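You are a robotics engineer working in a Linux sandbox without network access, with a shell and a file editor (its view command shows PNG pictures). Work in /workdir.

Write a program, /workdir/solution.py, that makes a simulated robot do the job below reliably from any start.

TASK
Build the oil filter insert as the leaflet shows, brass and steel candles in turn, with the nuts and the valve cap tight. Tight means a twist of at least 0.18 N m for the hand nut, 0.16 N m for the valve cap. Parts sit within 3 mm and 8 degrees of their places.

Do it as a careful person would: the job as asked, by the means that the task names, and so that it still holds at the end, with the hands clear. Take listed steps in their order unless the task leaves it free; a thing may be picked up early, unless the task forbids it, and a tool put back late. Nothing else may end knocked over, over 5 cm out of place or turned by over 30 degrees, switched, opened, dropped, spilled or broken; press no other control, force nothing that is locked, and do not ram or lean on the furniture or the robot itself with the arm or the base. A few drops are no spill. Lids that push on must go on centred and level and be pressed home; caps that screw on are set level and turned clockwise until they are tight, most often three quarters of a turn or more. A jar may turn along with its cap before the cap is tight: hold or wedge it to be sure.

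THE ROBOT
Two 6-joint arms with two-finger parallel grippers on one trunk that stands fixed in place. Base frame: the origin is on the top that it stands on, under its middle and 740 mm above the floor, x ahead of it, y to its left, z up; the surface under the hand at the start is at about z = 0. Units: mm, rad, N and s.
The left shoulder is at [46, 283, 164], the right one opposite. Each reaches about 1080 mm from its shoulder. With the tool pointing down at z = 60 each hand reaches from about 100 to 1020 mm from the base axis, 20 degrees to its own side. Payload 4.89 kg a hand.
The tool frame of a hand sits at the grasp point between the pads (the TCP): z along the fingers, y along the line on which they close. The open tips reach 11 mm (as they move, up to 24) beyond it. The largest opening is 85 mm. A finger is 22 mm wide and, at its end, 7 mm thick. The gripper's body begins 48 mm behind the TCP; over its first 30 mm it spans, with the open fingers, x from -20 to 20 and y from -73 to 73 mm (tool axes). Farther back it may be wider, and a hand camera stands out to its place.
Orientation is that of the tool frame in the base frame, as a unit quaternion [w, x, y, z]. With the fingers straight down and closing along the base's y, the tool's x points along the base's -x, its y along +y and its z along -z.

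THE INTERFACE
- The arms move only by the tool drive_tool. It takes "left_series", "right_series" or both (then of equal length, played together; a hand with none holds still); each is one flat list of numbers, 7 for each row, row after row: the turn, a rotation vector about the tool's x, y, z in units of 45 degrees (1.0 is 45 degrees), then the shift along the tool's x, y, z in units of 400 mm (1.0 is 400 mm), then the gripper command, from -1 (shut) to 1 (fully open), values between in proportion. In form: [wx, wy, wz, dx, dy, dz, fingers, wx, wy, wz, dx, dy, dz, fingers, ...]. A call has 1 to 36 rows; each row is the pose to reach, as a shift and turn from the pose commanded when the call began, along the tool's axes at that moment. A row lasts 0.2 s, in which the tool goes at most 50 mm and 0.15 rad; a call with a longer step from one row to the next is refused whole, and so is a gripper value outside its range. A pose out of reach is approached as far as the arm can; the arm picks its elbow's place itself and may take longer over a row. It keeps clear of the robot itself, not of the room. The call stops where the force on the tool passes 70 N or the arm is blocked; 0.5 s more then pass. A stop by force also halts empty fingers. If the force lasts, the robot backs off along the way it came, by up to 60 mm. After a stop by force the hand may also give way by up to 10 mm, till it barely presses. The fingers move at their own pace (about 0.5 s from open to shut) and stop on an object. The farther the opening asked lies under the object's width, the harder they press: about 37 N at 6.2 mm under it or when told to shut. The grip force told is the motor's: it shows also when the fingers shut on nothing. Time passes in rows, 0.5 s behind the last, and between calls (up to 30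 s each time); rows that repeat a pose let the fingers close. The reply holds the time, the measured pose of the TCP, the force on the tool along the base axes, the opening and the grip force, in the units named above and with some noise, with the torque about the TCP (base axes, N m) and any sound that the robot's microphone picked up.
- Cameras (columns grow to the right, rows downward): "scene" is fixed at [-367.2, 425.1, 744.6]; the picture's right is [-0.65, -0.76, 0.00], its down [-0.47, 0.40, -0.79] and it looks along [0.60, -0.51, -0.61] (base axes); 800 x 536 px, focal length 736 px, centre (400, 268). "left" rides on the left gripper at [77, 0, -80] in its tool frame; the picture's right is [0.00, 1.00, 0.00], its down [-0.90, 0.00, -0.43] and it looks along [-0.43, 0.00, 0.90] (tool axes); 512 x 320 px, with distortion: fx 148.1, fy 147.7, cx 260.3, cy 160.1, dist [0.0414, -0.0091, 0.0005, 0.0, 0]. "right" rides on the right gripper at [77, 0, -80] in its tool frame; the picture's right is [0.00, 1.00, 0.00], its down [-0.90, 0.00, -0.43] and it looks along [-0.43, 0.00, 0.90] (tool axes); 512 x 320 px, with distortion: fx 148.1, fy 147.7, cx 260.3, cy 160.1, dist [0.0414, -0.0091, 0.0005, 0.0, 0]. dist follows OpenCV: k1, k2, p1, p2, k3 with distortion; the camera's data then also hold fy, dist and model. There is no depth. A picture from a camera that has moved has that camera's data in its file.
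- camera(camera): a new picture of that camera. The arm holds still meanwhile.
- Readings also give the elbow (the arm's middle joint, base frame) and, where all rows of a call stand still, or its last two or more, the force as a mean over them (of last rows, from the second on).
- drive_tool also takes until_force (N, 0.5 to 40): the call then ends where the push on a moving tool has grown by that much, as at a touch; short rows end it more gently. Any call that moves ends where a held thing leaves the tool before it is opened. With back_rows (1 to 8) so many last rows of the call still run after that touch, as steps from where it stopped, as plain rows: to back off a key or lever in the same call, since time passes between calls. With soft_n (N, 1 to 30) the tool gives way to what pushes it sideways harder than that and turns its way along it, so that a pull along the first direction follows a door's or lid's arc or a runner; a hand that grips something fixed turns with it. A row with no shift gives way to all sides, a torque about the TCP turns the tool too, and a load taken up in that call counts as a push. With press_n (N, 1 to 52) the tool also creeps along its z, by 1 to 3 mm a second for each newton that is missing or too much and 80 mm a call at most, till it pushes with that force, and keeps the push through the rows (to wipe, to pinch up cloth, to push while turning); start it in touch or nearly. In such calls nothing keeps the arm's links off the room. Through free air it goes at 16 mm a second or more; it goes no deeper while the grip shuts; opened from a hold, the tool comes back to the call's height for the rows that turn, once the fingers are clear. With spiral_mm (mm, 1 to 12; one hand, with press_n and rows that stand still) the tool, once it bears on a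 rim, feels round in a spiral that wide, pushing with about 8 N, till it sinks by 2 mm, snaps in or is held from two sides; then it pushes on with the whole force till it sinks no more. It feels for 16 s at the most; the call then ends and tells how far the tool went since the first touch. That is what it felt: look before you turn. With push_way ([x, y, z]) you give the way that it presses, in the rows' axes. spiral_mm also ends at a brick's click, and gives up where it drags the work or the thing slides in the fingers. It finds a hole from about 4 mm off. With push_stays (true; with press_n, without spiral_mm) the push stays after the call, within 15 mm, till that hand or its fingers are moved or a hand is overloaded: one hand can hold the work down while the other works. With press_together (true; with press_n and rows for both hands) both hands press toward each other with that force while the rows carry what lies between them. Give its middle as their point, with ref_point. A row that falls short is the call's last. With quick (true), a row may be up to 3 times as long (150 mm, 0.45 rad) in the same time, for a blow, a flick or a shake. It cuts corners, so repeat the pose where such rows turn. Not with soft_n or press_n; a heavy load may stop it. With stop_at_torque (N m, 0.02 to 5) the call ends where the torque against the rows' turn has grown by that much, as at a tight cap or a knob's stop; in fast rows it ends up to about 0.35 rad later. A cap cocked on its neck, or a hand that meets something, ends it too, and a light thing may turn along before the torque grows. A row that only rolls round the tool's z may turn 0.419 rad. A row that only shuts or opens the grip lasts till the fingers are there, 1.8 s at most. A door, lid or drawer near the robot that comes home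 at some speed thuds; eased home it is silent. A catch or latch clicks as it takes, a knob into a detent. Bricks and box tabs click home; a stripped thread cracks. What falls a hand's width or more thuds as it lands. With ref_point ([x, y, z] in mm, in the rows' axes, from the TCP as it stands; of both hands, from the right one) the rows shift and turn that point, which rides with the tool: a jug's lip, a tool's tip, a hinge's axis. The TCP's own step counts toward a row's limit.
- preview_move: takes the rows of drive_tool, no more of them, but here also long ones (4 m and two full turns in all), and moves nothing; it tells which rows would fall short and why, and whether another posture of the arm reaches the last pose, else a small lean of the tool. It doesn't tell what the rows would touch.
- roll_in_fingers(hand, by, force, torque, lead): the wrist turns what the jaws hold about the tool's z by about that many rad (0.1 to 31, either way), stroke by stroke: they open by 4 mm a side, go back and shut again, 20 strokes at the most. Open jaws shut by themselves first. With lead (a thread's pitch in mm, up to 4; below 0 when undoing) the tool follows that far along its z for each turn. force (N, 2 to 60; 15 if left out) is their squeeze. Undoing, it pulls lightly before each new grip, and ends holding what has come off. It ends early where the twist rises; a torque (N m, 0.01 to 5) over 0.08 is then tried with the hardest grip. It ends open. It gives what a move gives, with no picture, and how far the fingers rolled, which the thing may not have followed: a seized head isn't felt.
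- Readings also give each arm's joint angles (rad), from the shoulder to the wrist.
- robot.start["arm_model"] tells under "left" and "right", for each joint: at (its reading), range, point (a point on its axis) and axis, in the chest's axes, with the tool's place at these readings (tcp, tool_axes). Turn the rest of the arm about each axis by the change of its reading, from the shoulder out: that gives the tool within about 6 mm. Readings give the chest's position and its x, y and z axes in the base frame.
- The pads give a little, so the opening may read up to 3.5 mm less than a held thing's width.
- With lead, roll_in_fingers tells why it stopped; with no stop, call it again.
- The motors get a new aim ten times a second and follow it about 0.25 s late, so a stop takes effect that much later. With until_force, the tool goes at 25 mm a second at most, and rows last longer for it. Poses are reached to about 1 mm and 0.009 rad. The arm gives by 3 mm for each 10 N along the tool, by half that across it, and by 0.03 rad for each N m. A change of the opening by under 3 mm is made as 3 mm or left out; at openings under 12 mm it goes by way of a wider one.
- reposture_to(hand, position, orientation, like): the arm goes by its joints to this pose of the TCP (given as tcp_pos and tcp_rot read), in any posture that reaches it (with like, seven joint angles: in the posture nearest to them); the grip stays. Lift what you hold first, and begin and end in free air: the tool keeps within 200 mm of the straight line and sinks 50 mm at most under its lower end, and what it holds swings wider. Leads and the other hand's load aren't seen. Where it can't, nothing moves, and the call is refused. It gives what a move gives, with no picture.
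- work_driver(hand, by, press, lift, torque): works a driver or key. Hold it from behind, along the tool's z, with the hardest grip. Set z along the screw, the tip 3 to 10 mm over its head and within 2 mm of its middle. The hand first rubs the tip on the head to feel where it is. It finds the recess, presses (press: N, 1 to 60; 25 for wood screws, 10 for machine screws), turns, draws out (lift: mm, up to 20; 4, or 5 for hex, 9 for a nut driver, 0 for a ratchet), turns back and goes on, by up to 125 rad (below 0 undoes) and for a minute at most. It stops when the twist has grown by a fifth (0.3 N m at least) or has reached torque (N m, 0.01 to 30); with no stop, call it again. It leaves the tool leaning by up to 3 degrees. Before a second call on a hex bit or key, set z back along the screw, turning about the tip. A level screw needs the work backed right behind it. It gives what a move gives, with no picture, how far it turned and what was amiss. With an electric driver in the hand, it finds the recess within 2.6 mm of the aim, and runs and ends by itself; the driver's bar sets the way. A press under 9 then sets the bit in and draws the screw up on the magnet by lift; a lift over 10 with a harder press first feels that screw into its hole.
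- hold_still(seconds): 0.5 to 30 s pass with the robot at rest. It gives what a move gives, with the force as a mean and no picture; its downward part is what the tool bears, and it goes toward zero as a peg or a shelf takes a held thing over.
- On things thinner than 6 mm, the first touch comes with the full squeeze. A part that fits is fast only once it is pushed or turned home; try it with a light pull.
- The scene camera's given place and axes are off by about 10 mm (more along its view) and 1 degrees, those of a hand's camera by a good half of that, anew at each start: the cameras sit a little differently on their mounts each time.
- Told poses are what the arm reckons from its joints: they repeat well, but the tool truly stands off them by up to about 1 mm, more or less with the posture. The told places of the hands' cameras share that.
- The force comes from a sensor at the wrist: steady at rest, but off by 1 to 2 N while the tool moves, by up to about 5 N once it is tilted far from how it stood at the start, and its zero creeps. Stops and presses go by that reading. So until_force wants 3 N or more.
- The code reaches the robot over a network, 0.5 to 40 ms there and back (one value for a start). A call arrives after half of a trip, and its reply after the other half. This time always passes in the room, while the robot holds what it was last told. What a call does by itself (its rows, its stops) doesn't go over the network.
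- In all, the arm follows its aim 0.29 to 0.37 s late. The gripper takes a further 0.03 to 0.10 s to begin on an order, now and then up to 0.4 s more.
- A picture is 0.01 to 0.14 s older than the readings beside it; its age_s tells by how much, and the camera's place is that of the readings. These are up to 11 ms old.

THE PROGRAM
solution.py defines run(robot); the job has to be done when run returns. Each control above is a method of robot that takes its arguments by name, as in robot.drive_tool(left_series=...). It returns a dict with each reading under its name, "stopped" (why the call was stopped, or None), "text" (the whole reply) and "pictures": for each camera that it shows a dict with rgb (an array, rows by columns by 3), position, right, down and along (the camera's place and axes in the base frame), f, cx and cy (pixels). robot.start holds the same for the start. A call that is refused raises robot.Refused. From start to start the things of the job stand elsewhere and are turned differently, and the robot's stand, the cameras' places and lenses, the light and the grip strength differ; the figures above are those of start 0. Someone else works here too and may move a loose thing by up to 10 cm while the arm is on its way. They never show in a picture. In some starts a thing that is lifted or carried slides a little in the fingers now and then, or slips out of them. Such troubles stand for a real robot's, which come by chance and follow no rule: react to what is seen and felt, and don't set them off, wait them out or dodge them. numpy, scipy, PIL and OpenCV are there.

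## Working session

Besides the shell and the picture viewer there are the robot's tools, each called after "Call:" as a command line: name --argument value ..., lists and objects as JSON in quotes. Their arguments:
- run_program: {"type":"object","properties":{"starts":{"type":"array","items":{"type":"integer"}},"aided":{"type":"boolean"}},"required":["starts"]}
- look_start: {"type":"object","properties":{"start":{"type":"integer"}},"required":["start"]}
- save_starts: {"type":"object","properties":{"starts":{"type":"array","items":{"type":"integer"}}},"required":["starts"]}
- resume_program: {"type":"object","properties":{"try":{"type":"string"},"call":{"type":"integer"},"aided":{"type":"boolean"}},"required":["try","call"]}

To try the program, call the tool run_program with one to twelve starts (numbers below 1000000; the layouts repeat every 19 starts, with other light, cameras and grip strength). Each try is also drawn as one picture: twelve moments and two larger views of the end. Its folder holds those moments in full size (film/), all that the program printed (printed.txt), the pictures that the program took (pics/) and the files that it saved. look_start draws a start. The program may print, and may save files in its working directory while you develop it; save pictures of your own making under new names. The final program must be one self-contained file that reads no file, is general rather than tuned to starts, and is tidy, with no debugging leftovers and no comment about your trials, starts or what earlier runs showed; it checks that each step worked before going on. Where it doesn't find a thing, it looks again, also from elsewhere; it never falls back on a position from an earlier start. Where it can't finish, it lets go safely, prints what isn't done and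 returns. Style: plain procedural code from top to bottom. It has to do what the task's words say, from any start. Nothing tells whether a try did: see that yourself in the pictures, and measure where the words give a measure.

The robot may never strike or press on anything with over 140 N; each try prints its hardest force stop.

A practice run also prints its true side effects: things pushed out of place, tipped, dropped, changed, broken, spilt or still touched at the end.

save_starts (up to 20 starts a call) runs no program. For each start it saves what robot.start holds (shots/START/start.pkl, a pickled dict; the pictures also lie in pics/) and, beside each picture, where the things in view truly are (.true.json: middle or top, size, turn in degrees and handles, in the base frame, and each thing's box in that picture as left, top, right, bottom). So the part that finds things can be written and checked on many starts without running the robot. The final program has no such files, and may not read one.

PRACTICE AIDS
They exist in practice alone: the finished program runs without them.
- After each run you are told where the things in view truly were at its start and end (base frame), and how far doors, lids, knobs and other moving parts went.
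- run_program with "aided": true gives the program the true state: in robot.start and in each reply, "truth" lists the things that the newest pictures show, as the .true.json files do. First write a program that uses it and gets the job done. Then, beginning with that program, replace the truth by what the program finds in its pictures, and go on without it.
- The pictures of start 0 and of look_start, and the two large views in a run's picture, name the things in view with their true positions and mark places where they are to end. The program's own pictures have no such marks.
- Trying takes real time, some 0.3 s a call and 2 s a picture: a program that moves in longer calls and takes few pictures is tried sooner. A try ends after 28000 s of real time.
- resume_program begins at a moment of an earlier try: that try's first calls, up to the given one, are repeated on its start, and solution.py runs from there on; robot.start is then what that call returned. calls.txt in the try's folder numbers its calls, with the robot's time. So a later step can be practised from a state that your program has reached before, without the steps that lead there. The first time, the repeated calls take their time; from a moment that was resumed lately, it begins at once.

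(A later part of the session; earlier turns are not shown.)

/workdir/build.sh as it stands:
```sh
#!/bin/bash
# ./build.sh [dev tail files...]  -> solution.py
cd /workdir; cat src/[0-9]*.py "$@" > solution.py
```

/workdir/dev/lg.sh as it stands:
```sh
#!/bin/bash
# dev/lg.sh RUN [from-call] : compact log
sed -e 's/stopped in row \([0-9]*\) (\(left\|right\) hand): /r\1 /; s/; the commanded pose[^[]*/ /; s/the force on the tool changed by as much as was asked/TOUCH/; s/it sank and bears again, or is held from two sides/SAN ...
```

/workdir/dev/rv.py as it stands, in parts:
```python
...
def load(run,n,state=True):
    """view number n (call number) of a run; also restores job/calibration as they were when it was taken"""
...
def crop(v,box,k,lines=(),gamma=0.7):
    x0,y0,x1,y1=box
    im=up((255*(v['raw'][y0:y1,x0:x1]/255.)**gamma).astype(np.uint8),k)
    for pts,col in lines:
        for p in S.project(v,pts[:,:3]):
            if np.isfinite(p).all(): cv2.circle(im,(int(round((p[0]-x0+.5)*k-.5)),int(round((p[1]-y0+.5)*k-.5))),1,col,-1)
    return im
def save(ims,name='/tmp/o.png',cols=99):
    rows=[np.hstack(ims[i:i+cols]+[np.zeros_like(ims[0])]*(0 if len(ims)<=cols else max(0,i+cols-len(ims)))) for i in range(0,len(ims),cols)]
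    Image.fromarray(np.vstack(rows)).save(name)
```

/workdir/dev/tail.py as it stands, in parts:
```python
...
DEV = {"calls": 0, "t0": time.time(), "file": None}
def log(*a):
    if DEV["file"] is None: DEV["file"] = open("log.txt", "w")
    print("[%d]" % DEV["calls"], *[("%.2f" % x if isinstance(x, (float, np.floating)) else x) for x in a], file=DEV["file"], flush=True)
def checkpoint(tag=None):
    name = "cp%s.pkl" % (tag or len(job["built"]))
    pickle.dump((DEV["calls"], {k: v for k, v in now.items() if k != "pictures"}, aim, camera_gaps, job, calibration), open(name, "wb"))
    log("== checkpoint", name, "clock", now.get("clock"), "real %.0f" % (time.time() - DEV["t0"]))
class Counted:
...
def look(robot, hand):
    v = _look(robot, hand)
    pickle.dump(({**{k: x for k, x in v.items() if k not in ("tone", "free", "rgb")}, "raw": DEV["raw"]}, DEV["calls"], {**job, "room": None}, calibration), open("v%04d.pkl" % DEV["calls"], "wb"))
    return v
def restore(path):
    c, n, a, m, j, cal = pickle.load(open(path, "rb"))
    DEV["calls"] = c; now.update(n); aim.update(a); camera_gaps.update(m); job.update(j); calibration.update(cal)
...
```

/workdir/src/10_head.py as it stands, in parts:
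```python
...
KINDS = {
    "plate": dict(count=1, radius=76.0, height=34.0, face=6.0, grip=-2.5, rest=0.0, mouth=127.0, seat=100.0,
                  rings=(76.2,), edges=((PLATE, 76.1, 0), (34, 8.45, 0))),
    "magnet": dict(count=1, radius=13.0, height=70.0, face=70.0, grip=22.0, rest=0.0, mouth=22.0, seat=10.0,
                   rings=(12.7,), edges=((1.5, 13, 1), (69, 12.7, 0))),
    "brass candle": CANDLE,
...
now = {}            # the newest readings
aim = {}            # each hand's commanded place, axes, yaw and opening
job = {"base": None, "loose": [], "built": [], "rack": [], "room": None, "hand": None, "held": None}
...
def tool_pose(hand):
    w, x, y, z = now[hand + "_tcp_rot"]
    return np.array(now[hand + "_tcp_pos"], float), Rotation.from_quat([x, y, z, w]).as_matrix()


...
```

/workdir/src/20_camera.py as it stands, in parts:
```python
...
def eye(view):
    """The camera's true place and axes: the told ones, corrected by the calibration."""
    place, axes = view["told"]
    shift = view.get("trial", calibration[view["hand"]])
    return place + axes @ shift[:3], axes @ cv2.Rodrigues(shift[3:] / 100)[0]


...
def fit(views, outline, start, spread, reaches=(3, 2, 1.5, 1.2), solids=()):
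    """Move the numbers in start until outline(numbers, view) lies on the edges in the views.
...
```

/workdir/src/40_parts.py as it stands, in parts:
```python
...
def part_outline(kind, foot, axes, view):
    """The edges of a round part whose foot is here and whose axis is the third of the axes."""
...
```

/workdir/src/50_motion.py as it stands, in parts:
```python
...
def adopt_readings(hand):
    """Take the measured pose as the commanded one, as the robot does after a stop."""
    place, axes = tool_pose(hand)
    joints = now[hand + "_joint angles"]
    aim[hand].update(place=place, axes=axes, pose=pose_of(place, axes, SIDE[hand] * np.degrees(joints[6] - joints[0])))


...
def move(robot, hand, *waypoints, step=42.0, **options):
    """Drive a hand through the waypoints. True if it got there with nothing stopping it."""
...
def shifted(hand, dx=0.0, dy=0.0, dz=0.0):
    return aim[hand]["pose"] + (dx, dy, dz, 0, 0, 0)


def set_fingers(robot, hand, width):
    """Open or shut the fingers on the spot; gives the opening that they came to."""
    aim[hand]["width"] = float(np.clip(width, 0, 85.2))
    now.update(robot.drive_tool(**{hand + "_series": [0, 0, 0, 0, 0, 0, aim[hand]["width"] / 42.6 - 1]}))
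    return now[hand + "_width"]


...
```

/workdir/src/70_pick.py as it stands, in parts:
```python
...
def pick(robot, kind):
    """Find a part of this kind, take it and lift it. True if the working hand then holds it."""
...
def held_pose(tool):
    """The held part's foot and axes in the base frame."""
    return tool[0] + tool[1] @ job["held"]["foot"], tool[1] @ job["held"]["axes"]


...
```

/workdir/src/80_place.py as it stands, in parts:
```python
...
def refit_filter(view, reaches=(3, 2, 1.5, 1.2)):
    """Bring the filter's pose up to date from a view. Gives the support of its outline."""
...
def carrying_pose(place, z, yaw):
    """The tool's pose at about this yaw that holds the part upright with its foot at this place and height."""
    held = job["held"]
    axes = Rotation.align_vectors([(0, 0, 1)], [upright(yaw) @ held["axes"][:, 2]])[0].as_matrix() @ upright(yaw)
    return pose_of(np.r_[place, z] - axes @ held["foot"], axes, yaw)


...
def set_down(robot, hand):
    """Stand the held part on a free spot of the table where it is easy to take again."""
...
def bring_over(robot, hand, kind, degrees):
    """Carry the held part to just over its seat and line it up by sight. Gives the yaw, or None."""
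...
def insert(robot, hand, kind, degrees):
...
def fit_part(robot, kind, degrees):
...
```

```bash
cd /workdir && cat > dev/x.py <<'E'
def status(tag, hand, r=None):
    log(tag, tool_pose(hand)[0], "F", now[hand + "_wrist_force"], "M", now[hand + "_moment"], "w", now[hand + "_width"], now[hand + "_finger_force"], "j6 %.2f" % now[hand + "_joint angles"][6], "t", now["clock"], "real %.0f" % (time.time() - DEV["t0"]), r and r["stopped"])
def spin(robot, hand, angle, step, lead=0.0, **options):
    count = int(np.ceil(abs(angle) / step)); rows = []
    for i in range(count):
        a = angle * (i + 1) / count
        rows += [0, 0, a / (np.pi / 4), 0, 0, lead * a / (2 * np.pi) / 400, aim[hand]["width"] / 42.6 - 1]
    r = robot.drive_tool(**{hand + "_series": rows}, **options); now.update(r); return r
def nut_z(robot, hand, place):
    v = look(robot, hand)
    for z0 in (110, 113, 116):
        n, s = fit([v], lambda n, v: part_outline("nut", np.r_[place, n[0]], np.eye(3), v), [z0], [5])
        log("   nut z", n, s)
def run(robot):
    robot = Counted(robot)
    restore("/workdir/runs/015_start0/cpend.pkl")
    hand = "right"; job["held"] = None; aim[hand]["width"] = 36; place = tool_pose(hand)[0][:2]
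    for k in range(7):
        r = spin(robot, hand, -2.9 - now[hand + "_joint angles"][6], 0.41); status("back", hand, r)
        nut_z(robot, hand, place)
        set_fingers(robot, hand, 24); status("shut", hand)
        try: r = spin(robot, hand, 5.8, 0.41, 1.25, stop_at_torque=0.1)
        except robot.Refused as e:
            log(e); r = spin(robot, hand, 5.8, 0.41, 0, stop_at_torque=0.1)
        status("turn", hand, r)
        if r["stopped"]: break
        set_fingers(robot, hand, 36)
    checkpoint("snug")
    for k in range(6):
        r = spin(robot, hand, 0.06, 0.03); status("more", hand, r)
        if abs(now[hand + "_moment"][2]) > 0.35: break
    checkpoint("end")
E
./build.sh dev/tail.py dev/x.py
```

```text
(no output)
```

Call:
resume_program --try "015_start0" --call 415

```text
start 0: the program ran to its end; ended at 616 s after 30 calls; force stops 0; side effects: cf nut0 is still touched; picture: runs/016_start0/film.png
truly, at the start (base frame, mm): filter base middle [309.0, -119.0, 63.0], turned -96.0 degrees; magnet core middle [448.0, -292.0, 35.0], turned 142.0 degrees; brass filter candle middle [232.0, 3.0, 50.0], turned -91.0 degrees; steel filter candle middle [307.0, -290.0, 50.0], turned -99.0 degrees; brass filter candle middle [312.0, 20.0, 50.0], turned -65.0 degrees; steel filter candle middle [244.0, -238.0, 50.0], turned -105.0 degrees; brass filter candle middle [401.0, -8.0, 50.0], turned -94.0 degrees; steel filter candle middle [378.0, -308.0, 50.0], turned -68.0 degrees; spacer tube middle [508.0, -26.0, 39.0], turned -118.0 degrees; thick washer middle [455.0, -104.0, 16.0], turned -93.0 degrees; spacer tube middle [300.0, 65.0, 39.0], turned -61.0 degrees; thick washer middle [452.0, -159.0, 16.0], turned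 -93.0 degrees; spacer tube middle [325.0, 232.0, 39.0], turned -96.0 degrees; thick washer middle [449.0, -213.0, 16.0], turned -93.0 degrees; filter top plate middle [256.0, -448.0, 17.0], turned 154.0 degrees; valve poppet middle [186.0, 13.0, 8.0], turned -67.0 degrees
truly, at the end (base frame, mm): filter base middle [309.0, -119.0, 63.0], turned -96.0 degrees; magnet core middle [309.0, -118.0, 45.0], turned 93.0 degrees; brass filter candle middle [356.0, -88.0, 60.0], turned -29.0 degrees; steel filter candle middle [325.0, -66.0, 60.0], turned -162.0 degrees; brass filter candle middle [259.0, -95.0, 59.0], turned -22.0 degrees; steel filter candle middle [256.0, -133.0, 60.0], turned -121.0 degrees; spacer tube middle [287.0, -68.0, 61.0], turned -77.0 degrees; thick washer middle [366.0, -124.0, 108.0], turned -21.0 degrees; spacer tube middle [277.0, -164.0, 61.0], turned -84.0 degrees; thick washer middle [277.0, -165.0, 108.0], turned 56.0 degrees; spacer tube middle [366.0, -125.0, 61.0], turned 157.0 degrees; thick washer middle [287.0, -68.0, 108.0], turned -86.0 degrees; filter top plate middle [310.0, -119.0, 117.0], turned 144.0 degrees; valve poppet middle [186.0, 13.0, 8.0], turned -67.0 degrees; valve spring middle [74.0, 113.0, 10.0], turned 1.0 degrees; hand nut middle [286.0, -68.0, 117.0], turned -61.0 degrees
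```

```bash
cd /workdir && W=330 dev/lg.sh 016
```

```text
[416] back [286.7 -68.1 141.7] F [0.0, -0.7, 0.5] M [0.1, 0.0, 0.0] w 35.60 0.00 j6 -2.90 t 560.90 real 143 None
[417] nut z [105.88] 0.27
[417] nut z [116.43] 0.49
[417] nut z [116.44] 0.50
[418] shut [286.8 -68.5 141.7] F [0.1, -0.1, 0.6] M [0.0, -0.01, 0.0] w 25.60 17.60 j6 -2.90 t 562.30 real 148 None
[419] turn [286.5 -68.4 140.5] F [0.1, -0.4, 0.7] M [0.09, -0.01, 0.04] w 25.60 17.60 j6 2.90 t 567.20 real 176 None
[421] back [286.7 -68. 140.4] F [-0.1, -0.5, 0.4] M [0.08, -0.02, 0.02] w 36.00 0.00 j6 -2.90 t 572.00 real 180 None
[422] nut z [115.2] 0.58
[422] nut z [115.19] 0.57
[422] nut z [115.21] 0.57
[423] shut [286.7 -68.4 140.4] F [0.0, -0.6, 0.6] M [0.03, -0.07, 0.02] w 25.60 16.50 j6 -2.90 t 573.00 real 183 None
[424] turn [286.6 -68.3 139. ] F [0.0, 0.3, 0.6] M [-0.05, 0.02, 0.03] w 25.20 17.40 j6 2.90 t 576.70 real 199 None
[426] back [286.5 -68.1 138.9] F [0.1, -0.3, 0.2] M [0.04, 0.01, 0.01] w 35.60 0.20 j6 -2.90 t 581.50 real 202 None
[427] nut z [114.1] 0.59
[427] nut z [114.13] 0.61
[427] nut z [114.14] 0.61
[428] shut [286.6 -68.4 138.9] F [0.9, -1.6, 0.7] M [0.0, -0.01, 0.0] w 25.20 4.20 j6 -2.90 t 582.70 real 206 None
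[429] turn [286.7 -68.3 137.9] F [-0.6, -0.7, 0.5] M [0.05, -0.04, 0.03] w 25.20 4.30 j6 2.90 t 586.80 real 224 None
[431] back [286.8 -67.9 138. ] F [-0.1, -0.2, 0.7] M [0.02, -0.02, 0.01] w 36.00 0.00 j6 -2.90 t 591.60 real 228 None
[432] nut z [113.22] 0.47
[432] nut z [113.3] 0.49
[432] nut z [113.3] 0.49
[433] shut [287. -68.2 138. ] F [1.4, -2.2, 0.6] M [-0.02, -0.02, -0.01] w 25.20 3.20 j6 -2.90 t 592.80 real 231 None
[434] turn [286.6 -68.6 137. ] F [-0.5, 0.0, 1.0] M [-0.13, -0.17, 0.03] w 25.20 17.50 j6 2.90 t 598.10 real 253 None
[436] back [286.9 -67.9 136.8] F [0.3, -0.6, 0.3] M [0.09, 0.03, -0.01] w 35.60 0.10 j6 -2.90 t 603.00 real 256 None
[437] nut z [111.33] 0.45
[437] nut z [112.82] 0.41
[437] nut z [112.82] 0.41
[438] shut [287.1 -68.2 136.8] F [1.0, -2.2, 0.8] M [0.0, -0.04, 0.0] w 25.20 4.40 j6 -2.90 t 604.10 real 260 None
[439] turn [286.8 -68.3 135.9] F [0.6, -0.8, 1.1] M [0.13, 0.03, 0.03] w 25.60 17.00 j6 2.18 t 608.80 real 282 r15 the torque grew by the amount asked 
[439] == checkpoint cpsnug.pkl clock 608.80 real 282
[440] more [286.8 -68.3 135.9] F [-0.6, -0.1, 1.0] M [0.02, -0.11, 0.04] w 25.20 17.90 j6 2.18 t 610.60 real 290 None
[441] more [286.8 -68.3 135.9] F [-0.1, -0.1, 0.3] M [0.02, -0.03, 0.05] w 25.20 17.60 j6 2.24 t 611.70 real 294 None
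[442] more [286.8 -68.3 135.9] F [0.1, -0.7, 0.8] M [0.08, 0.0, 0.08] w 25.20 18.10 j6 2.30 t 612.80 real 299 None
[443] more [286.8 -68.3 135.9] F [0.4, -0.2, 0.5] M [0.04, 0.03, 0.09] w 25.20 17.70 j6 2.36 t 614.00 real 304 None
[444] more [286.8 -68.3 135.9] F [-0.1, -0.4, 0.5] M [0.06, -0.08, 0.09] w 25.20 17.30 j6 2.42 t 615.10 real 308 None
[445] more [286.8 -68.3 135.9] F [0.0, -0.3, 0.6] M [0.07, -0.02, 0.12] w 25.20 18.00 j6 2.48 t 616.20 real 312 None
[445] == checkpoint cpend.pkl clock 616.20 real 312
```

```bash
cd /workdir
cat > dev/helpers.py <<'E'
def status(tag, hand, r=None):
    log(tag, held_pose(tool_pose(hand))[0] if job["held"] else tool_pose(hand)[0], "F", now[hand + "_wrist_force"], "M", now[hand + "_moment"], "w", now[hand + "_width"], now[hand + "_finger_force"], "j6 %.2f" % now[hand + "_joint angles"][6], "t", now["clock"], "real %.0f" % (time.time() - DEV["t0"]), r and r["stopped"])
def spin(robot, hand, angle, step, lead=0.0, **options):
    count = int(np.ceil(abs(angle) / step)); rows = []
    for i in range(count):
        a = angle * (i + 1) / count
        rows += [0, 0, a / (np.pi / 4), 0, 0, lead * a / (2 * np.pi) / 400, aim[hand]["width"] / 42.6 - 1]
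    r = robot.drive_tool(**{hand + "_series": rows}, **options); now.update(r); return r
E
cat > dev/x.py <<'E'
def run(robot):
    robot = Counted(robot)
    restore("/workdir/runs/016_start0/cpend.pkl")
    hand = "right"
    set_fingers(robot, hand, 36); spin(robot, hand, -4.5, 0.41); set_fingers(robot, hand, 0); status("shut", hand)
    for k in range(14):
        r = spin(robot, hand, 0.2, 0.07); status("more", hand, r)
        if abs(now[hand + "_moment"][2]) > 0.62: break
    set_fingers(robot, hand, 36); adopt_readings(hand)
    move(robot, hand, shifted(hand, dz=50)); job["built"].append(("nut", 0))
    refit_filter(look(robot, hand))
    for kind in ("poppet", "spring"):
        checkpoint(kind)
        fit_part(robot, kind, None)
    checkpoint("cap")
    pick(robot, "cap")
    if job["held"]["leans"]: set_down(robot, job["hand"]); pick(robot, "cap")
    hand = job["hand"]
    KINDS["cap"]["mouth"] = 144
    bring_over(robot, hand, "cap", None)
    spin(robot, hand, -2.9 - now[hand + "_joint angles"][6], 0.41); adopt_readings(hand)
    move(robot, hand, carrying_pose(job["base"][:2], 144, aim[hand]["pose"][3])); status("over", hand)
    move(robot, hand, shifted(hand, dz=-30), step=1.5, until_force=8); status("touch", hand)
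    checkpoint("touch")
    for k in range(11):
        r = spin(robot, hand, 0.52, 0.26, press_n=6, stop_at_torque=0.15); status("turn", hand, r)
        if abs(now[hand + "_moment"][2]) > 0.25: break
    look(robot, hand)
    checkpoint("end")
E
./build.sh dev/tail.py dev/helpers.py dev/x.py
```

```text
(no output)
```

Call:
resume_program --try "016_start0" --call 445

```text
start 0: the program ran to its end; ended at 725 s after 87 calls; force stops 0; side effects: cf cap is still touched; picture: runs/017_start0/film.png
truly, at the start (base frame, mm): filter base middle [309.0, -119.0, 63.0], turned -96.0 degrees; magnet core middle [448.0, -292.0, 35.0], turned 142.0 degrees; brass filter candle middle [232.0, 3.0, 50.0], turned -91.0 degrees; steel filter candle middle [307.0, -290.0, 50.0], turned -99.0 degrees; brass filter candle middle [312.0, 20.0, 50.0], turned -65.0 degrees; steel filter candle middle [244.0, -238.0, 50.0], turned -105.0 degrees; brass filter candle middle [401.0, -8.0, 50.0], turned -94.0 degrees; steel filter candle middle [378.0, -308.0, 50.0], turned -68.0 degrees; spacer tube middle [508.0, -26.0, 39.0], turned -118.0 degrees; thick washer middle [455.0, -104.0, 16.0], turned -93.0 degrees; spacer tube middle [300.0, 65.0, 39.0], turned -61.0 degrees; thick washer middle [452.0, -159.0, 16.0], turned -93.0 degrees; spacer tube middle [325.0, 232.0, 39.0], turned -96.0 degrees; thick washer middle [449.0, -213.0, 16.0], turned -93.0 degrees; filter top plate middle [256.0, -448.0, 17.0], turned 154.0 degrees; valve poppet middle [186.0, 13.0, 8.0], turned -67.0 degrees
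truly, at the end (base frame, mm): filter base middle [309.0, -119.0, 63.0], turned -96.0 degrees; magnet core middle [309.0, -119.0, 45.0], turned 93.0 degrees; brass filter candle middle [314.0, -175.0, 60.0], turned 30.0 degrees; steel filter candle middle [348.0, -159.0, 60.0], turned 13.0 degrees; brass filter candle middle [356.0, -88.0, 59.0], turned -29.0 degrees; steel filter candle middle [324.0, -66.0, 59.0], turned -162.0 degrees; brass filter candle middle [259.0, -94.0, 59.0], turned -23.0 degrees; steel filter candle middle [255.0, -133.0, 60.0], turned -121.0 degrees; spacer tube middle [287.0, -68.0, 61.0], turned -78.0 degrees; thick washer middle [365.0, -125.0, 108.0], turned -22.0 degrees; spacer tube middle [277.0, -164.0, 61.0], turned -84.0 degrees; thick washer middle [277.0, -165.0, 108.0], turned 56.0 degrees; thick washer middle [286.0, -68.0, 108.0], turned -89.0 degrees; filter top plate middle [310.0, -119.0, 117.0], turned 144.0 degrees; hand nut middle [286.0, -68.0, 117.0], turned -84.0 degrees; hand nut middle [483.0, 101.0, 7.0], turned -154.0 degrees
```

```bash
cd /workdir && W=200 dev/lg.sh 017
```

```text
[448] shut [286.4 -68.3 135.6] F [0.0, 0.0, 1.2] M [0.04, -0.06, 0.0] w 26.00 36.60 j6 -2.02 t 621.30 real 253 None
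[449] more [286.4 -68.3 135.5] F [0.5, 0.1, 0.2] M [0.08, -0.13, 0.3] w 26.00 37.00 j6 -1.83 t 622.60 real 260 None
[450] more [286.3 -68.1 135.5] F [-0.2, -0.5, 0.7] M [0.08, -0.06, 0.27] w 26.00 36.70 j6 -1.63 t 624.00 real 266 None
[451] more [286.4 -68.1 135. ] F [0.2, -0.1, 0.9] M [0.05, 0.01, 0.24] w 25.20 36.40 j6 -1.42 t 625.30 real 273 None
[452] more [286.6 -68.3 135. ] F [-0.2, -0.7, 0.2] M [0.01, -0.19, 0.4] w 25.60 36.70 j6 -1.23 t 627.50 real 284 None
[453] more [286.6 -68. 134.9] F [0.5, 0.2, -2.7] M [0.02, -0.04, 0.3] w 26.00 37.20 j6 -1.02 t 628.80 real 291 None
[454] more [286.7 -67.9 135. ] F [0.5, -0.3, -3.4] M [0.1, -0.08, 0.18] w 25.20 37.20 j6 -0.82 t 630.20 real 298 None
[455] more [286.8 -67.9 135.1] F [2.3, 1.4, -0.9] M [0.07, -0.08, 0.4] w 25.60 36.70 j6 -0.62 t 631.50 real 305 None
[456] more [286.9 -68. 135.1] F [0.4, -0.7, 0.3] M [0.1, -0.05, 0.22] w 26.00 36.80 j6 -0.42 t 632.80 real 313 None
[457] more [286.9 -68.1 134.8] F [0.5, -0.7, -3.1] M [0.08, -0.05, 0.33] w 25.20 37.40 j6 -0.23 t 634.10 real 320 None
[458] more [286.7 -68.1 134.6] F [0.6, -0.2, -2.7] M [-0.01, -0.03, 0.37] w 26.00 36.40 j6 -0.03 t 635.40 real 327 None
[459] more [286.7 -68.2 134.4] F [-0.4, -0.3, -3.1] M [0.02, -0.13, 0.16] w 25.60 36.60 j6 0.18 t 636.70 real 334 None
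[460] more [286.6 -68.2 134.6] F [-0.1, -0.5, -2.7] M [-0.01, -0.06, 0.48] w 25.20 36.90 j6 0.37 t 638.00 real 341 None
[461] more [286.4 -68.2 134.4] F [-0.3, 0.1, -3.0] M [0.0, -0.07, 0.29] w 26.00 36.90 j6 0.58 t 639.40 real 348 None
[462] more [286.2 -68.2 134.3] F [0.3, -0.3, -3.2] M [0.09, 0.03, 0.18] w 25.20 36.50 j6 0.78 t 640.70 real 355 None
[465] filter [-0.74 0.1 -0.38] 0.81
[465] == checkpoint cppoppet.pkl clock 644.10 real 359
[466] grasp poppet [186.77 12.78] right 47 0 28.00 score 14.58 refused 0
[468] seen [ 0.34 -0.48] 0.80
[470] seen [-0.17 0.63] 0.78
[472] shut 15.90 36.80 [-0.05 0.47 33. ]
[474] held [-0.01 -0.03 0.07 0. 0.01 0. ] [-0.06 -0.03 33.07] 0.39
[474] lifted 15.90 [-0.2, -0.2, 0.2] 0.39
[475] place poppet None 50 gap 18.70
[477] held [ 0. -0.1 0.17 0. 0.07 0. ] [-0.03 -0.1 33.17] 0.45
[477] filter [-0.16 0.11 0.18] 0.84
[478] off [-0.19 -0.12 4.33]
[479] first [ 0.31 -0.12 126.03] [-0.2, -0.2, 0.7]
[480] stop right [ 309.78 -119.76 136.82 50.29 0.03 -0.05] [ 310.3 -119.8 158.6] r3 TOUCH [0.3, -0.2, 1.5]
[480] second [ 0.61 -0.02 125.43] [0.3, -0.2, 1.5]
[484] filter [ 0.01 -0.16 -0.03] 0.83
[484] == checkpoint cpspring.pkl clock 665.00 real 389
[486] grasp spring [ 74.09 112.58] left -82 0 28.00 score 13.32 refused 0
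[488] seen [-1.15 2.29] 0.33
[490] seen [ 0.34 -1.03] 0.67
[492] shut 15.60 36.90 [-0.49 0.23 36.9 ]
[494] held [ 0.06 -0.15 0.3 0. -0.04 0. ] [-0.45 -0.15 37.19] 0.35
[494] lifted 15.60 [-0.5, -0.9, -0.6] 0.35
[495] place spring None -82 gap 26.30
[497] held [ 0.03 -0.21 0.17 0.01 0.05 0. ] [-0.44 -0.21 37.07] 0.36
[497] filter [-0.88 0.86 0.16] 0.72
[498] off [-0.4 0.08 4.03]
[499] first [ -0.4 -0.02 126.43] [-0.2, -0.6, -0.2]
[500] second [ -0.25 0.13 121.93] [-0.7, 0.1, 6.1]
[504] filter [-0.17 0.14 0.05] 0.76
[504] == checkpoint cpcap.pkl clock 691.80 real 424
[505] grasp cap [171.98 -99.14] left -13 0 45.60 score 13.62 refused 0
[507] seen [-0.88 1.5 ] 0.73
[509] seen [ 0.61 -0. ] 0.70
[511] shut 33.50 37.10 [ 0.27 0.13 31.3 ]
[513] held [-0.01 0.03 -0.51 -0. -0.01 0. ] [ 0.26 0.03 30.79] 0.81
[513] lifted 33.50 [-0.2, 0.2, -1.7] 0.81
[514] place cap None -12 gap 15.60
[516] held [ 0.05 0.01 -0.2 0. 0.01 0. ] [ 0.32 0.01 31.1 ] 0.91
[516] filter [ 0.35 -0.14 0.21] 0.82
[517] off [-0.25 0.53 4.1 ]
[519] over [ 309.6 -119.26 144.2 ] F [-0.2, 0.2, -1.0] M [0.0, -0.03, 0.03] w 33.50 37.00 j6 3.06 t 708.90 real 441 None
[520] stop left [ 308.99 -118.73 145.1 123.28 0.11 -0.1 ] [ 309. -118.4 158.4] r15 TOUCH [-0.9, 0.2, 0.0]
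[520] touch [ 308.94 -118.83 127.3 ] F [-0.9, 0.2, 0.0] M [0.03, -0.08, 0.02] w 33.50 36.80 j6 3.06 t 712.50 real 452 None
[520] == checkpoint cptouch.pkl clock 712.50 real 452
[521] turn [ 309.1 -118.85 127.2 ] F [-0.8, 1.0, 4.5] M [0.14, 0.1, 0.06] w 33.50 36.60 j6 2.54 t 713.60 real 459 None
[522] turn [ 309.34 -118.92 127.2 ] F [0.4, 3.3, 4.9] M [0.1, -0.02, 0.05] w 33.50 36.80 j6 2.02 t 714.80 real 467 None
[523] turn [ 309.37 -118.99 127. ] F [0.6, 3.3, 4.4] M [0.02, -0.08, 0.04] w 33.50 37.20 j6 1.51 t 715.90 real 474 None
[524] turn [ 309.39 -119.13 126.8 ] F [-1.1, 0.0, 3.6] M [0.19, -0.07, 0.05] w 33.50 36.50 j6 0.99 t 717.00 real 481 None
[525] turn [ 309.56 -119.33 126.6 ] F [1.9, -2.5, 4.0] M [0.34, -0.08, 0.06] w 33.50 37.10 j6 0.46 t 718.10 real 488 None
[526] turn [ 309.4 -119.44 126.5 ] F [2.0, -2.7, 3.9] M [0.38, -0.06, 0.05] w 33.50 36.60 j6 -0.05 t 719.30 real 495 None
[527] turn [ 309.08 -119.57 126.3 ] F [-0.2, -1.5, 4.0] M [0.17, -0.18, 0.04] w 33.50 36.60 j6 -0.57 t 720.40 real 503 None
[528] turn [ 308.97 -119.53 126.1 ] F [-3.0, -1.5, 4.7] M [0.17, 0.0, 0.05] w 33.50 36.60 j6 -1.10 t 721.50 real 511 None
[529] turn [ 308.79 -119.38 126. ] F [-3.3, -0.5, 4.3] M [0.06, -0.05, 0.06] w 33.50 36.60 j6 -1.62 t 722.60 real 518 None
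[530] turn [ 308.74 -119.15 125.9 ] F [-2.9, -0.7, 4.7] M [0.07, -0.04, 0.05] w 33.50 36.50 j6 -2.13 t 723.70 real 525 None
[531] turn [ 308.81 -119. 125.8 ] F [-3.2, 4.4, 4.8] M [0.04, -0.04, 0.06] w 33.50 36.70 j6 -2.65 t 724.80 real 533 None
[532] == checkpoint cpend.pkl clock 724.80 real 534
```

```bash
cd /workdir
cat > dev/x.py <<'E'
def run(robot):
    robot = Counted(robot)
    restore("/workdir/runs/017_start0/cpend.pkl")
    hand = "left"
    for k in range(6):
        set_fingers(robot, hand, 44)
        spin(robot, hand, -2.9 + now[hand + "_joint angles"][6], 0.41)
        set_fingers(robot, hand, 0); status("shut", hand)
        r = spin(robot, hand, 5.8, 0.41, 1.5, stop_at_torque=0.15); status("turn", hand, r)
        if r["stopped"]: break
    checkpoint("snug")
    held = job["held"]; job["held"] = None
    refit_filter(look(robot, hand))
    set_fingers(robot, hand, 44)
    spin(robot, hand, -2.0 + now[hand + "_joint angles"][6], 0.41)
    refit_filter(look(robot, hand))
    set_fingers(robot, hand, 0); status("shut", hand)
    for k in range(8):
        r = spin(robot, hand, 0.1, 0.05); status("more", hand, r)
        refit_filter(look(robot, hand), (5, 4, 3, 2, 1.5))
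    set_fingers(robot, hand, 44); adopt_readings(hand)
    move(robot, hand, shifted(hand, dz=60)); look(robot, hand)
    checkpoint("end")
E
./build.sh dev/tail.py dev/helpers.py dev/x.py
```

```text
(no output)
```

Call:
resume_program --try "017_start0" --call 532

```text
start 0: the program ran to its end; ended at 770 s after 36 calls; force stops 0; side effects: none; picture: runs/018_start0/film.png
truly, at the start (base frame, mm): filter base middle [309.0, -119.0, 63.0], turned -96.0 degrees; magnet core middle [448.0, -292.0, 35.0], turned 142.0 degrees; brass filter candle middle [232.0, 3.0, 50.0], turned -91.0 degrees; steel filter candle middle [307.0, -290.0, 50.0], turned -99.0 degrees; brass filter candle middle [312.0, 20.0, 50.0], turned -65.0 degrees; steel filter candle middle [244.0, -238.0, 50.0], turned -105.0 degrees; brass filter candle middle [401.0, -8.0, 50.0], turned -94.0 degrees; steel filter candle middle [378.0, -308.0, 50.0], turned -68.0 degrees; spacer tube middle [508.0, -26.0, 39.0], turned -118.0 degrees; thick washer middle [455.0, -104.0, 16.0], turned -93.0 degrees; spacer tube middle [300.0, 65.0, 39.0], turned -61.0 degrees; thick washer middle [452.0, -159.0, 16.0], turned -93.0 degrees; spacer tube middle [325.0, 232.0, 39.0], turned -96.0 degrees; thick washer middle [449.0, -213.0, 16.0], turned -93.0 degrees; filter top plate middle [256.0, -448.0, 17.0], turned 154.0 degrees; valve poppet middle [186.0, 13.0, 8.0], turned -67.0 degrees
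truly, at the end (base frame, mm): filter base middle [309.0, -119.0, 63.0], turned -96.0 degrees; magnet core middle [309.0, -119.0, 45.0], turned 93.0 degrees; brass filter candle middle [314.0, -175.0, 60.0], turned 30.0 degrees; steel filter candle middle [348.0, -159.0, 60.0], turned 13.0 degrees; brass filter candle middle [356.0, -88.0, 60.0], turned -29.0 degrees; steel filter candle middle [325.0, -66.0, 59.0], turned -162.0 degrees; brass filter candle middle [259.0, -94.0, 59.0], turned -23.0 degrees; steel filter candle middle [255.0, -133.0, 60.0], turned -121.0 degrees; spacer tube middle [287.0, -68.0, 61.0], turned -78.0 degrees; thick washer middle [365.0, -125.0, 108.0], turned -22.0 degrees; spacer tube middle [277.0, -164.0, 61.0], turned -84.0 degrees; thick washer middle [276.0, -164.0, 108.0], turned 56.0 degrees; thick washer middle [286.0, -68.0, 108.0], turned -89.0 degrees; filter top plate middle [310.0, -119.0, 117.0], turned 144.0 degrees; hand nut middle [286.0, -68.0, 117.0], turned -83.0 degrees; hand nut middle [483.0, 101.0, 7.0], turned -154.0 degrees
```

```bash
cd /workdir && W=200 dev/lg.sh 018
```

```text
[535] shut [ 309.27 -119.52 123.1 ] F [-0.1, 0.0, -0.3] M [0.01, -0.02, 0.02] w 34.00 36.80 j6 2.90 t 731.70 real 308 None
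[536] turn [ 309.49 -119.39 121.7 ] F [-0.9, 0.1, 0.0] M [-0.09, -0.09, 0.06] w 34.00 36.90 j6 -2.90 t 735.50 real 336 None
[539] shut [ 309.21 -119.79 121.7 ] F [-1.9, -0.7, 0.2] M [-0.01, -0.1, 0.02] w 33.50 36.50 j6 2.90 t 741.40 real 347 None
[540] turn [ 309.67 -119.54 120.5 ] F [-0.4, -0.8, -0.7] M [0.08, -0.06, 0.05] w 33.50 37.20 j6 -2.90 t 745.20 real 377 None
[543] shut [ 309.22 -119.45 120.4 ] F [-0.7, 0.0, -0.1] M [0.01, -0.11, 0.01] w 33.50 36.90 j6 2.90 t 751.90 real 393 None
[544] turn [ 308.99 -119.25 120. ] F [-1.0, -0.3, -0.4] M [0.08, -0.25, -0.12] w 34.00 37.10 j6 1.51 t 753.80 real 409 r6 the torque grew by the amount asked 
[544] == checkpoint cpsnug.pkl clock 753.80 real 409
[545] filter [-0.26 -0.04 0.98] 0.41
[548] filter [ 0.27 0.03 -1.22] 0.70
[549] shut [ 309.4 -119.1 151.1] F [-1.1, -0.1, -0.2] M [0.06, -0.1, 0.03] w 33.50 36.60 j6 2.00 t 758.00 real 423 None
[550] more [ 309.3 -119.1 151.1] F [-0.4, -0.4, -0.1] M [0.04, -0.05, 0.19] w 33.50 36.70 j6 1.90 t 759.10 real 430 None
[551] filter [-0.02 -0.03 0.03] 0.72
[552] more [ 309.3 -119.2 151.1] F [-0.8, -0.7, -0.9] M [0.08, -0.09, 0.25] w 33.50 36.40 j6 1.80 t 760.30 real 439 None
[553] filter [ 0.03 0.1 -0.1 ] 0.68
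[554] more [ 309.3 -119.2 151. ] F [-0.8, -1.4, 0.4] M [0.19, -0.07, 0.3] w 33.50 36.40 j6 1.71 t 761.50 real 447 None
[555] filter [-0.03 0.07 -0.01] 0.63
[556] more [ 309.3 -119.2 151. ] F [-0.1, -0.6, -1.0] M [0.09, -0.01, 0.33] w 33.50 37.10 j6 1.61 t 762.70 real 456 None
[557] filter [ 0.06 0.08 -0.06] 0.67
[558] more [ 309.4 -119.1 151. ] F [-0.4, 0.2, 0.1] M [-0.01, -0.08, 0.19] w 33.50 36.50 j6 1.50 t 763.90 real 465 None
[559] filter [ 0.06 -0.1 0.03] 0.74
[560] more [ 309.5 -119. 151. ] F [-0.6, -0.5, 0.1] M [0.06, -0.12, 0.66] w 33.20 36.90 j6 1.42 t 765.10 real 472 None
[561] filter [-0.18 -0.1 0.18] 0.67
[562] more [ 309.8 -119. 151. ] F [0.1, -0.5, -0.8] M [0.05, -0.03, 0.6] w 33.50 36.10 j6 1.32 t 766.30 real 479 None
[563] filter [ 0.27 0.04 -0.16] 0.73
[564] more [ 309.4 -119.2 150.9] F [-0.5, 0.5, -0.7] M [0.05, -0.07, 0.43] w 34.00 36.50 j6 1.22 t 767.50 real 487 None
[565] filter [-0.24 0.05 -0.06] 0.68
[568] == checkpoint cpend.pkl clock 770.00 real 493
```

View /workdir/runs/018_start0/film.png

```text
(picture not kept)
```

```bash
cd /workdir
cat > /tmp/a.py <<'E'
import sys; sys.path.insert(0,'/workdir/dev')
from rv import *
ims=[crop(load(r,n),(160,40,360,280),3) for r,n in (('017',484),('017',504),('018',568))]
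save(ims)
E
python3 /tmp/a.py
```

```text
(no output)
```

View /tmp/o.png

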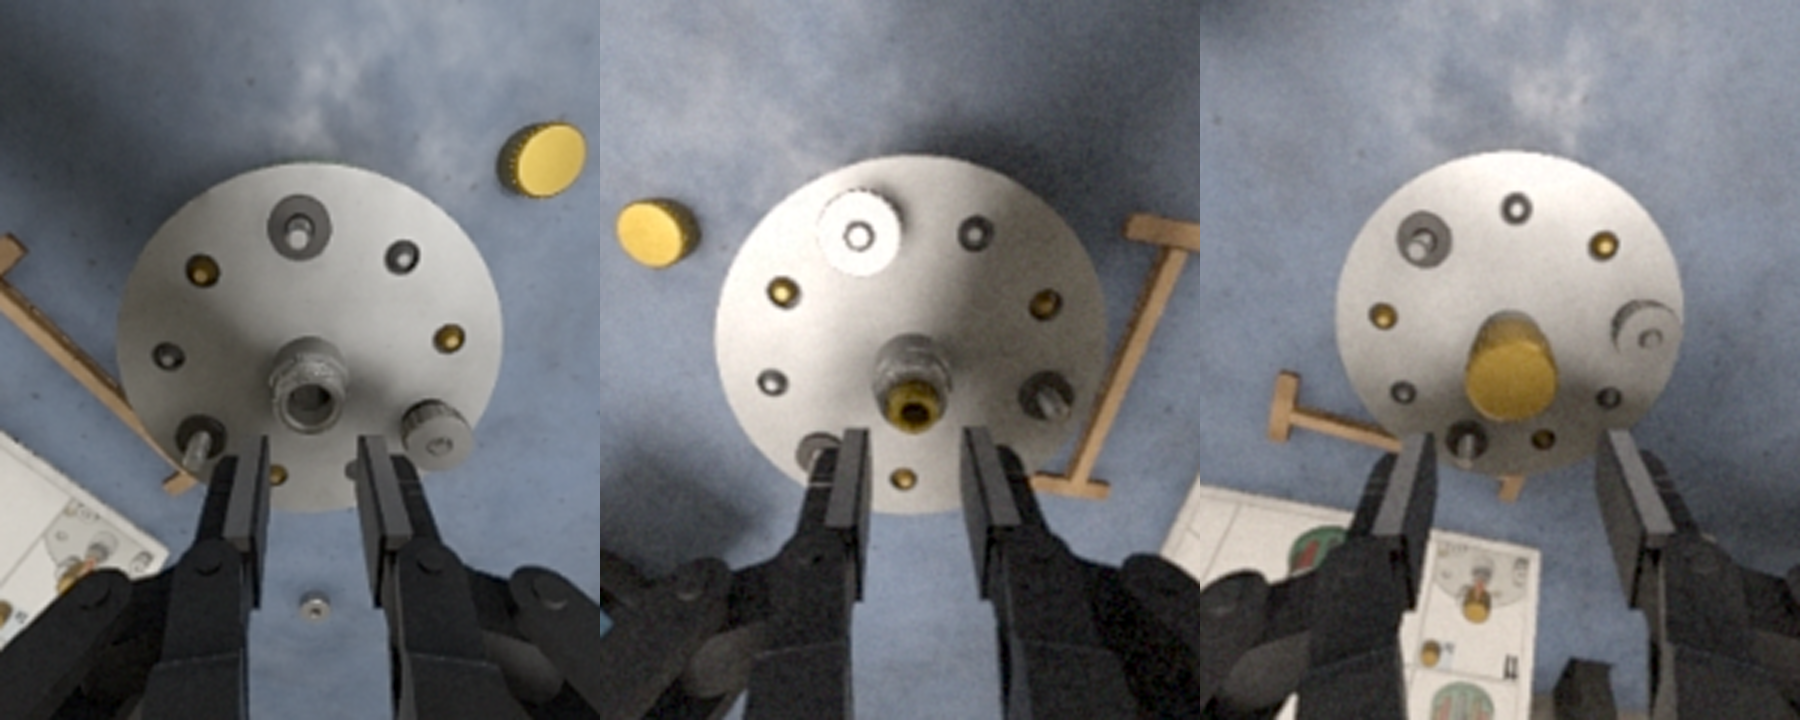

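```bash
cd /workdir && for d in runs/008_start*; do echo $d $(stat -c %y $d/shots.pkl | cut -c12-19) $(stat -c %y $d/film.png | cut -c12-19) $(stat -c %y $d/solution.py | cut -c12-19); done; nproc; free -g | head -2; ps aux --sort=-%cpu | head -5 | cut -c1-160
```

```text
runs/008_start0 13:49:13 00:00:00 13:48:20
runs/008_start1 13:49:04 00:00:00 13:48:10
runs/008_start2 13:49:07 00:00:00 13:48:12
runs/008_start3 13:48:56 00:00:00 13:48:02
runs/008_start4 13:49:05 00:00:00 13:48:11
runs/008_start5 13:48:57 00:00:00 13:48:01
runs/008_start6 13:48:57 00:00:00 13:48:02
runs/008_start7 13:48:57 00:00:00 13:48:01
runs/008_start8 13:49:12 00:00:00 13:48:18
runs/008_start9 13:49:07 00:00:00 13:48:12
2
               total        used        free      shared  buff/cache   available
Mem:               3           0           3           0           0           3
USER       PID %CPU %MEM    VSZ   RSS TTY      STAT START   TIME COMMAND
root         1  0.2  0.3  65160 13376 ?        S<Ll 12:21   0:38 /process_api --firecracker-init --addr 0.0.0.0:2024 --max-ws-buffer-size 32768 --block-local-co
root      1756  0.1  0.0      0     0 ?        I    14:00   0:24 [kdamond.0]
root      3342  0.0  0.0      0     0 ?        I    17:26   0:00 [kworker/0:1-events]
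```

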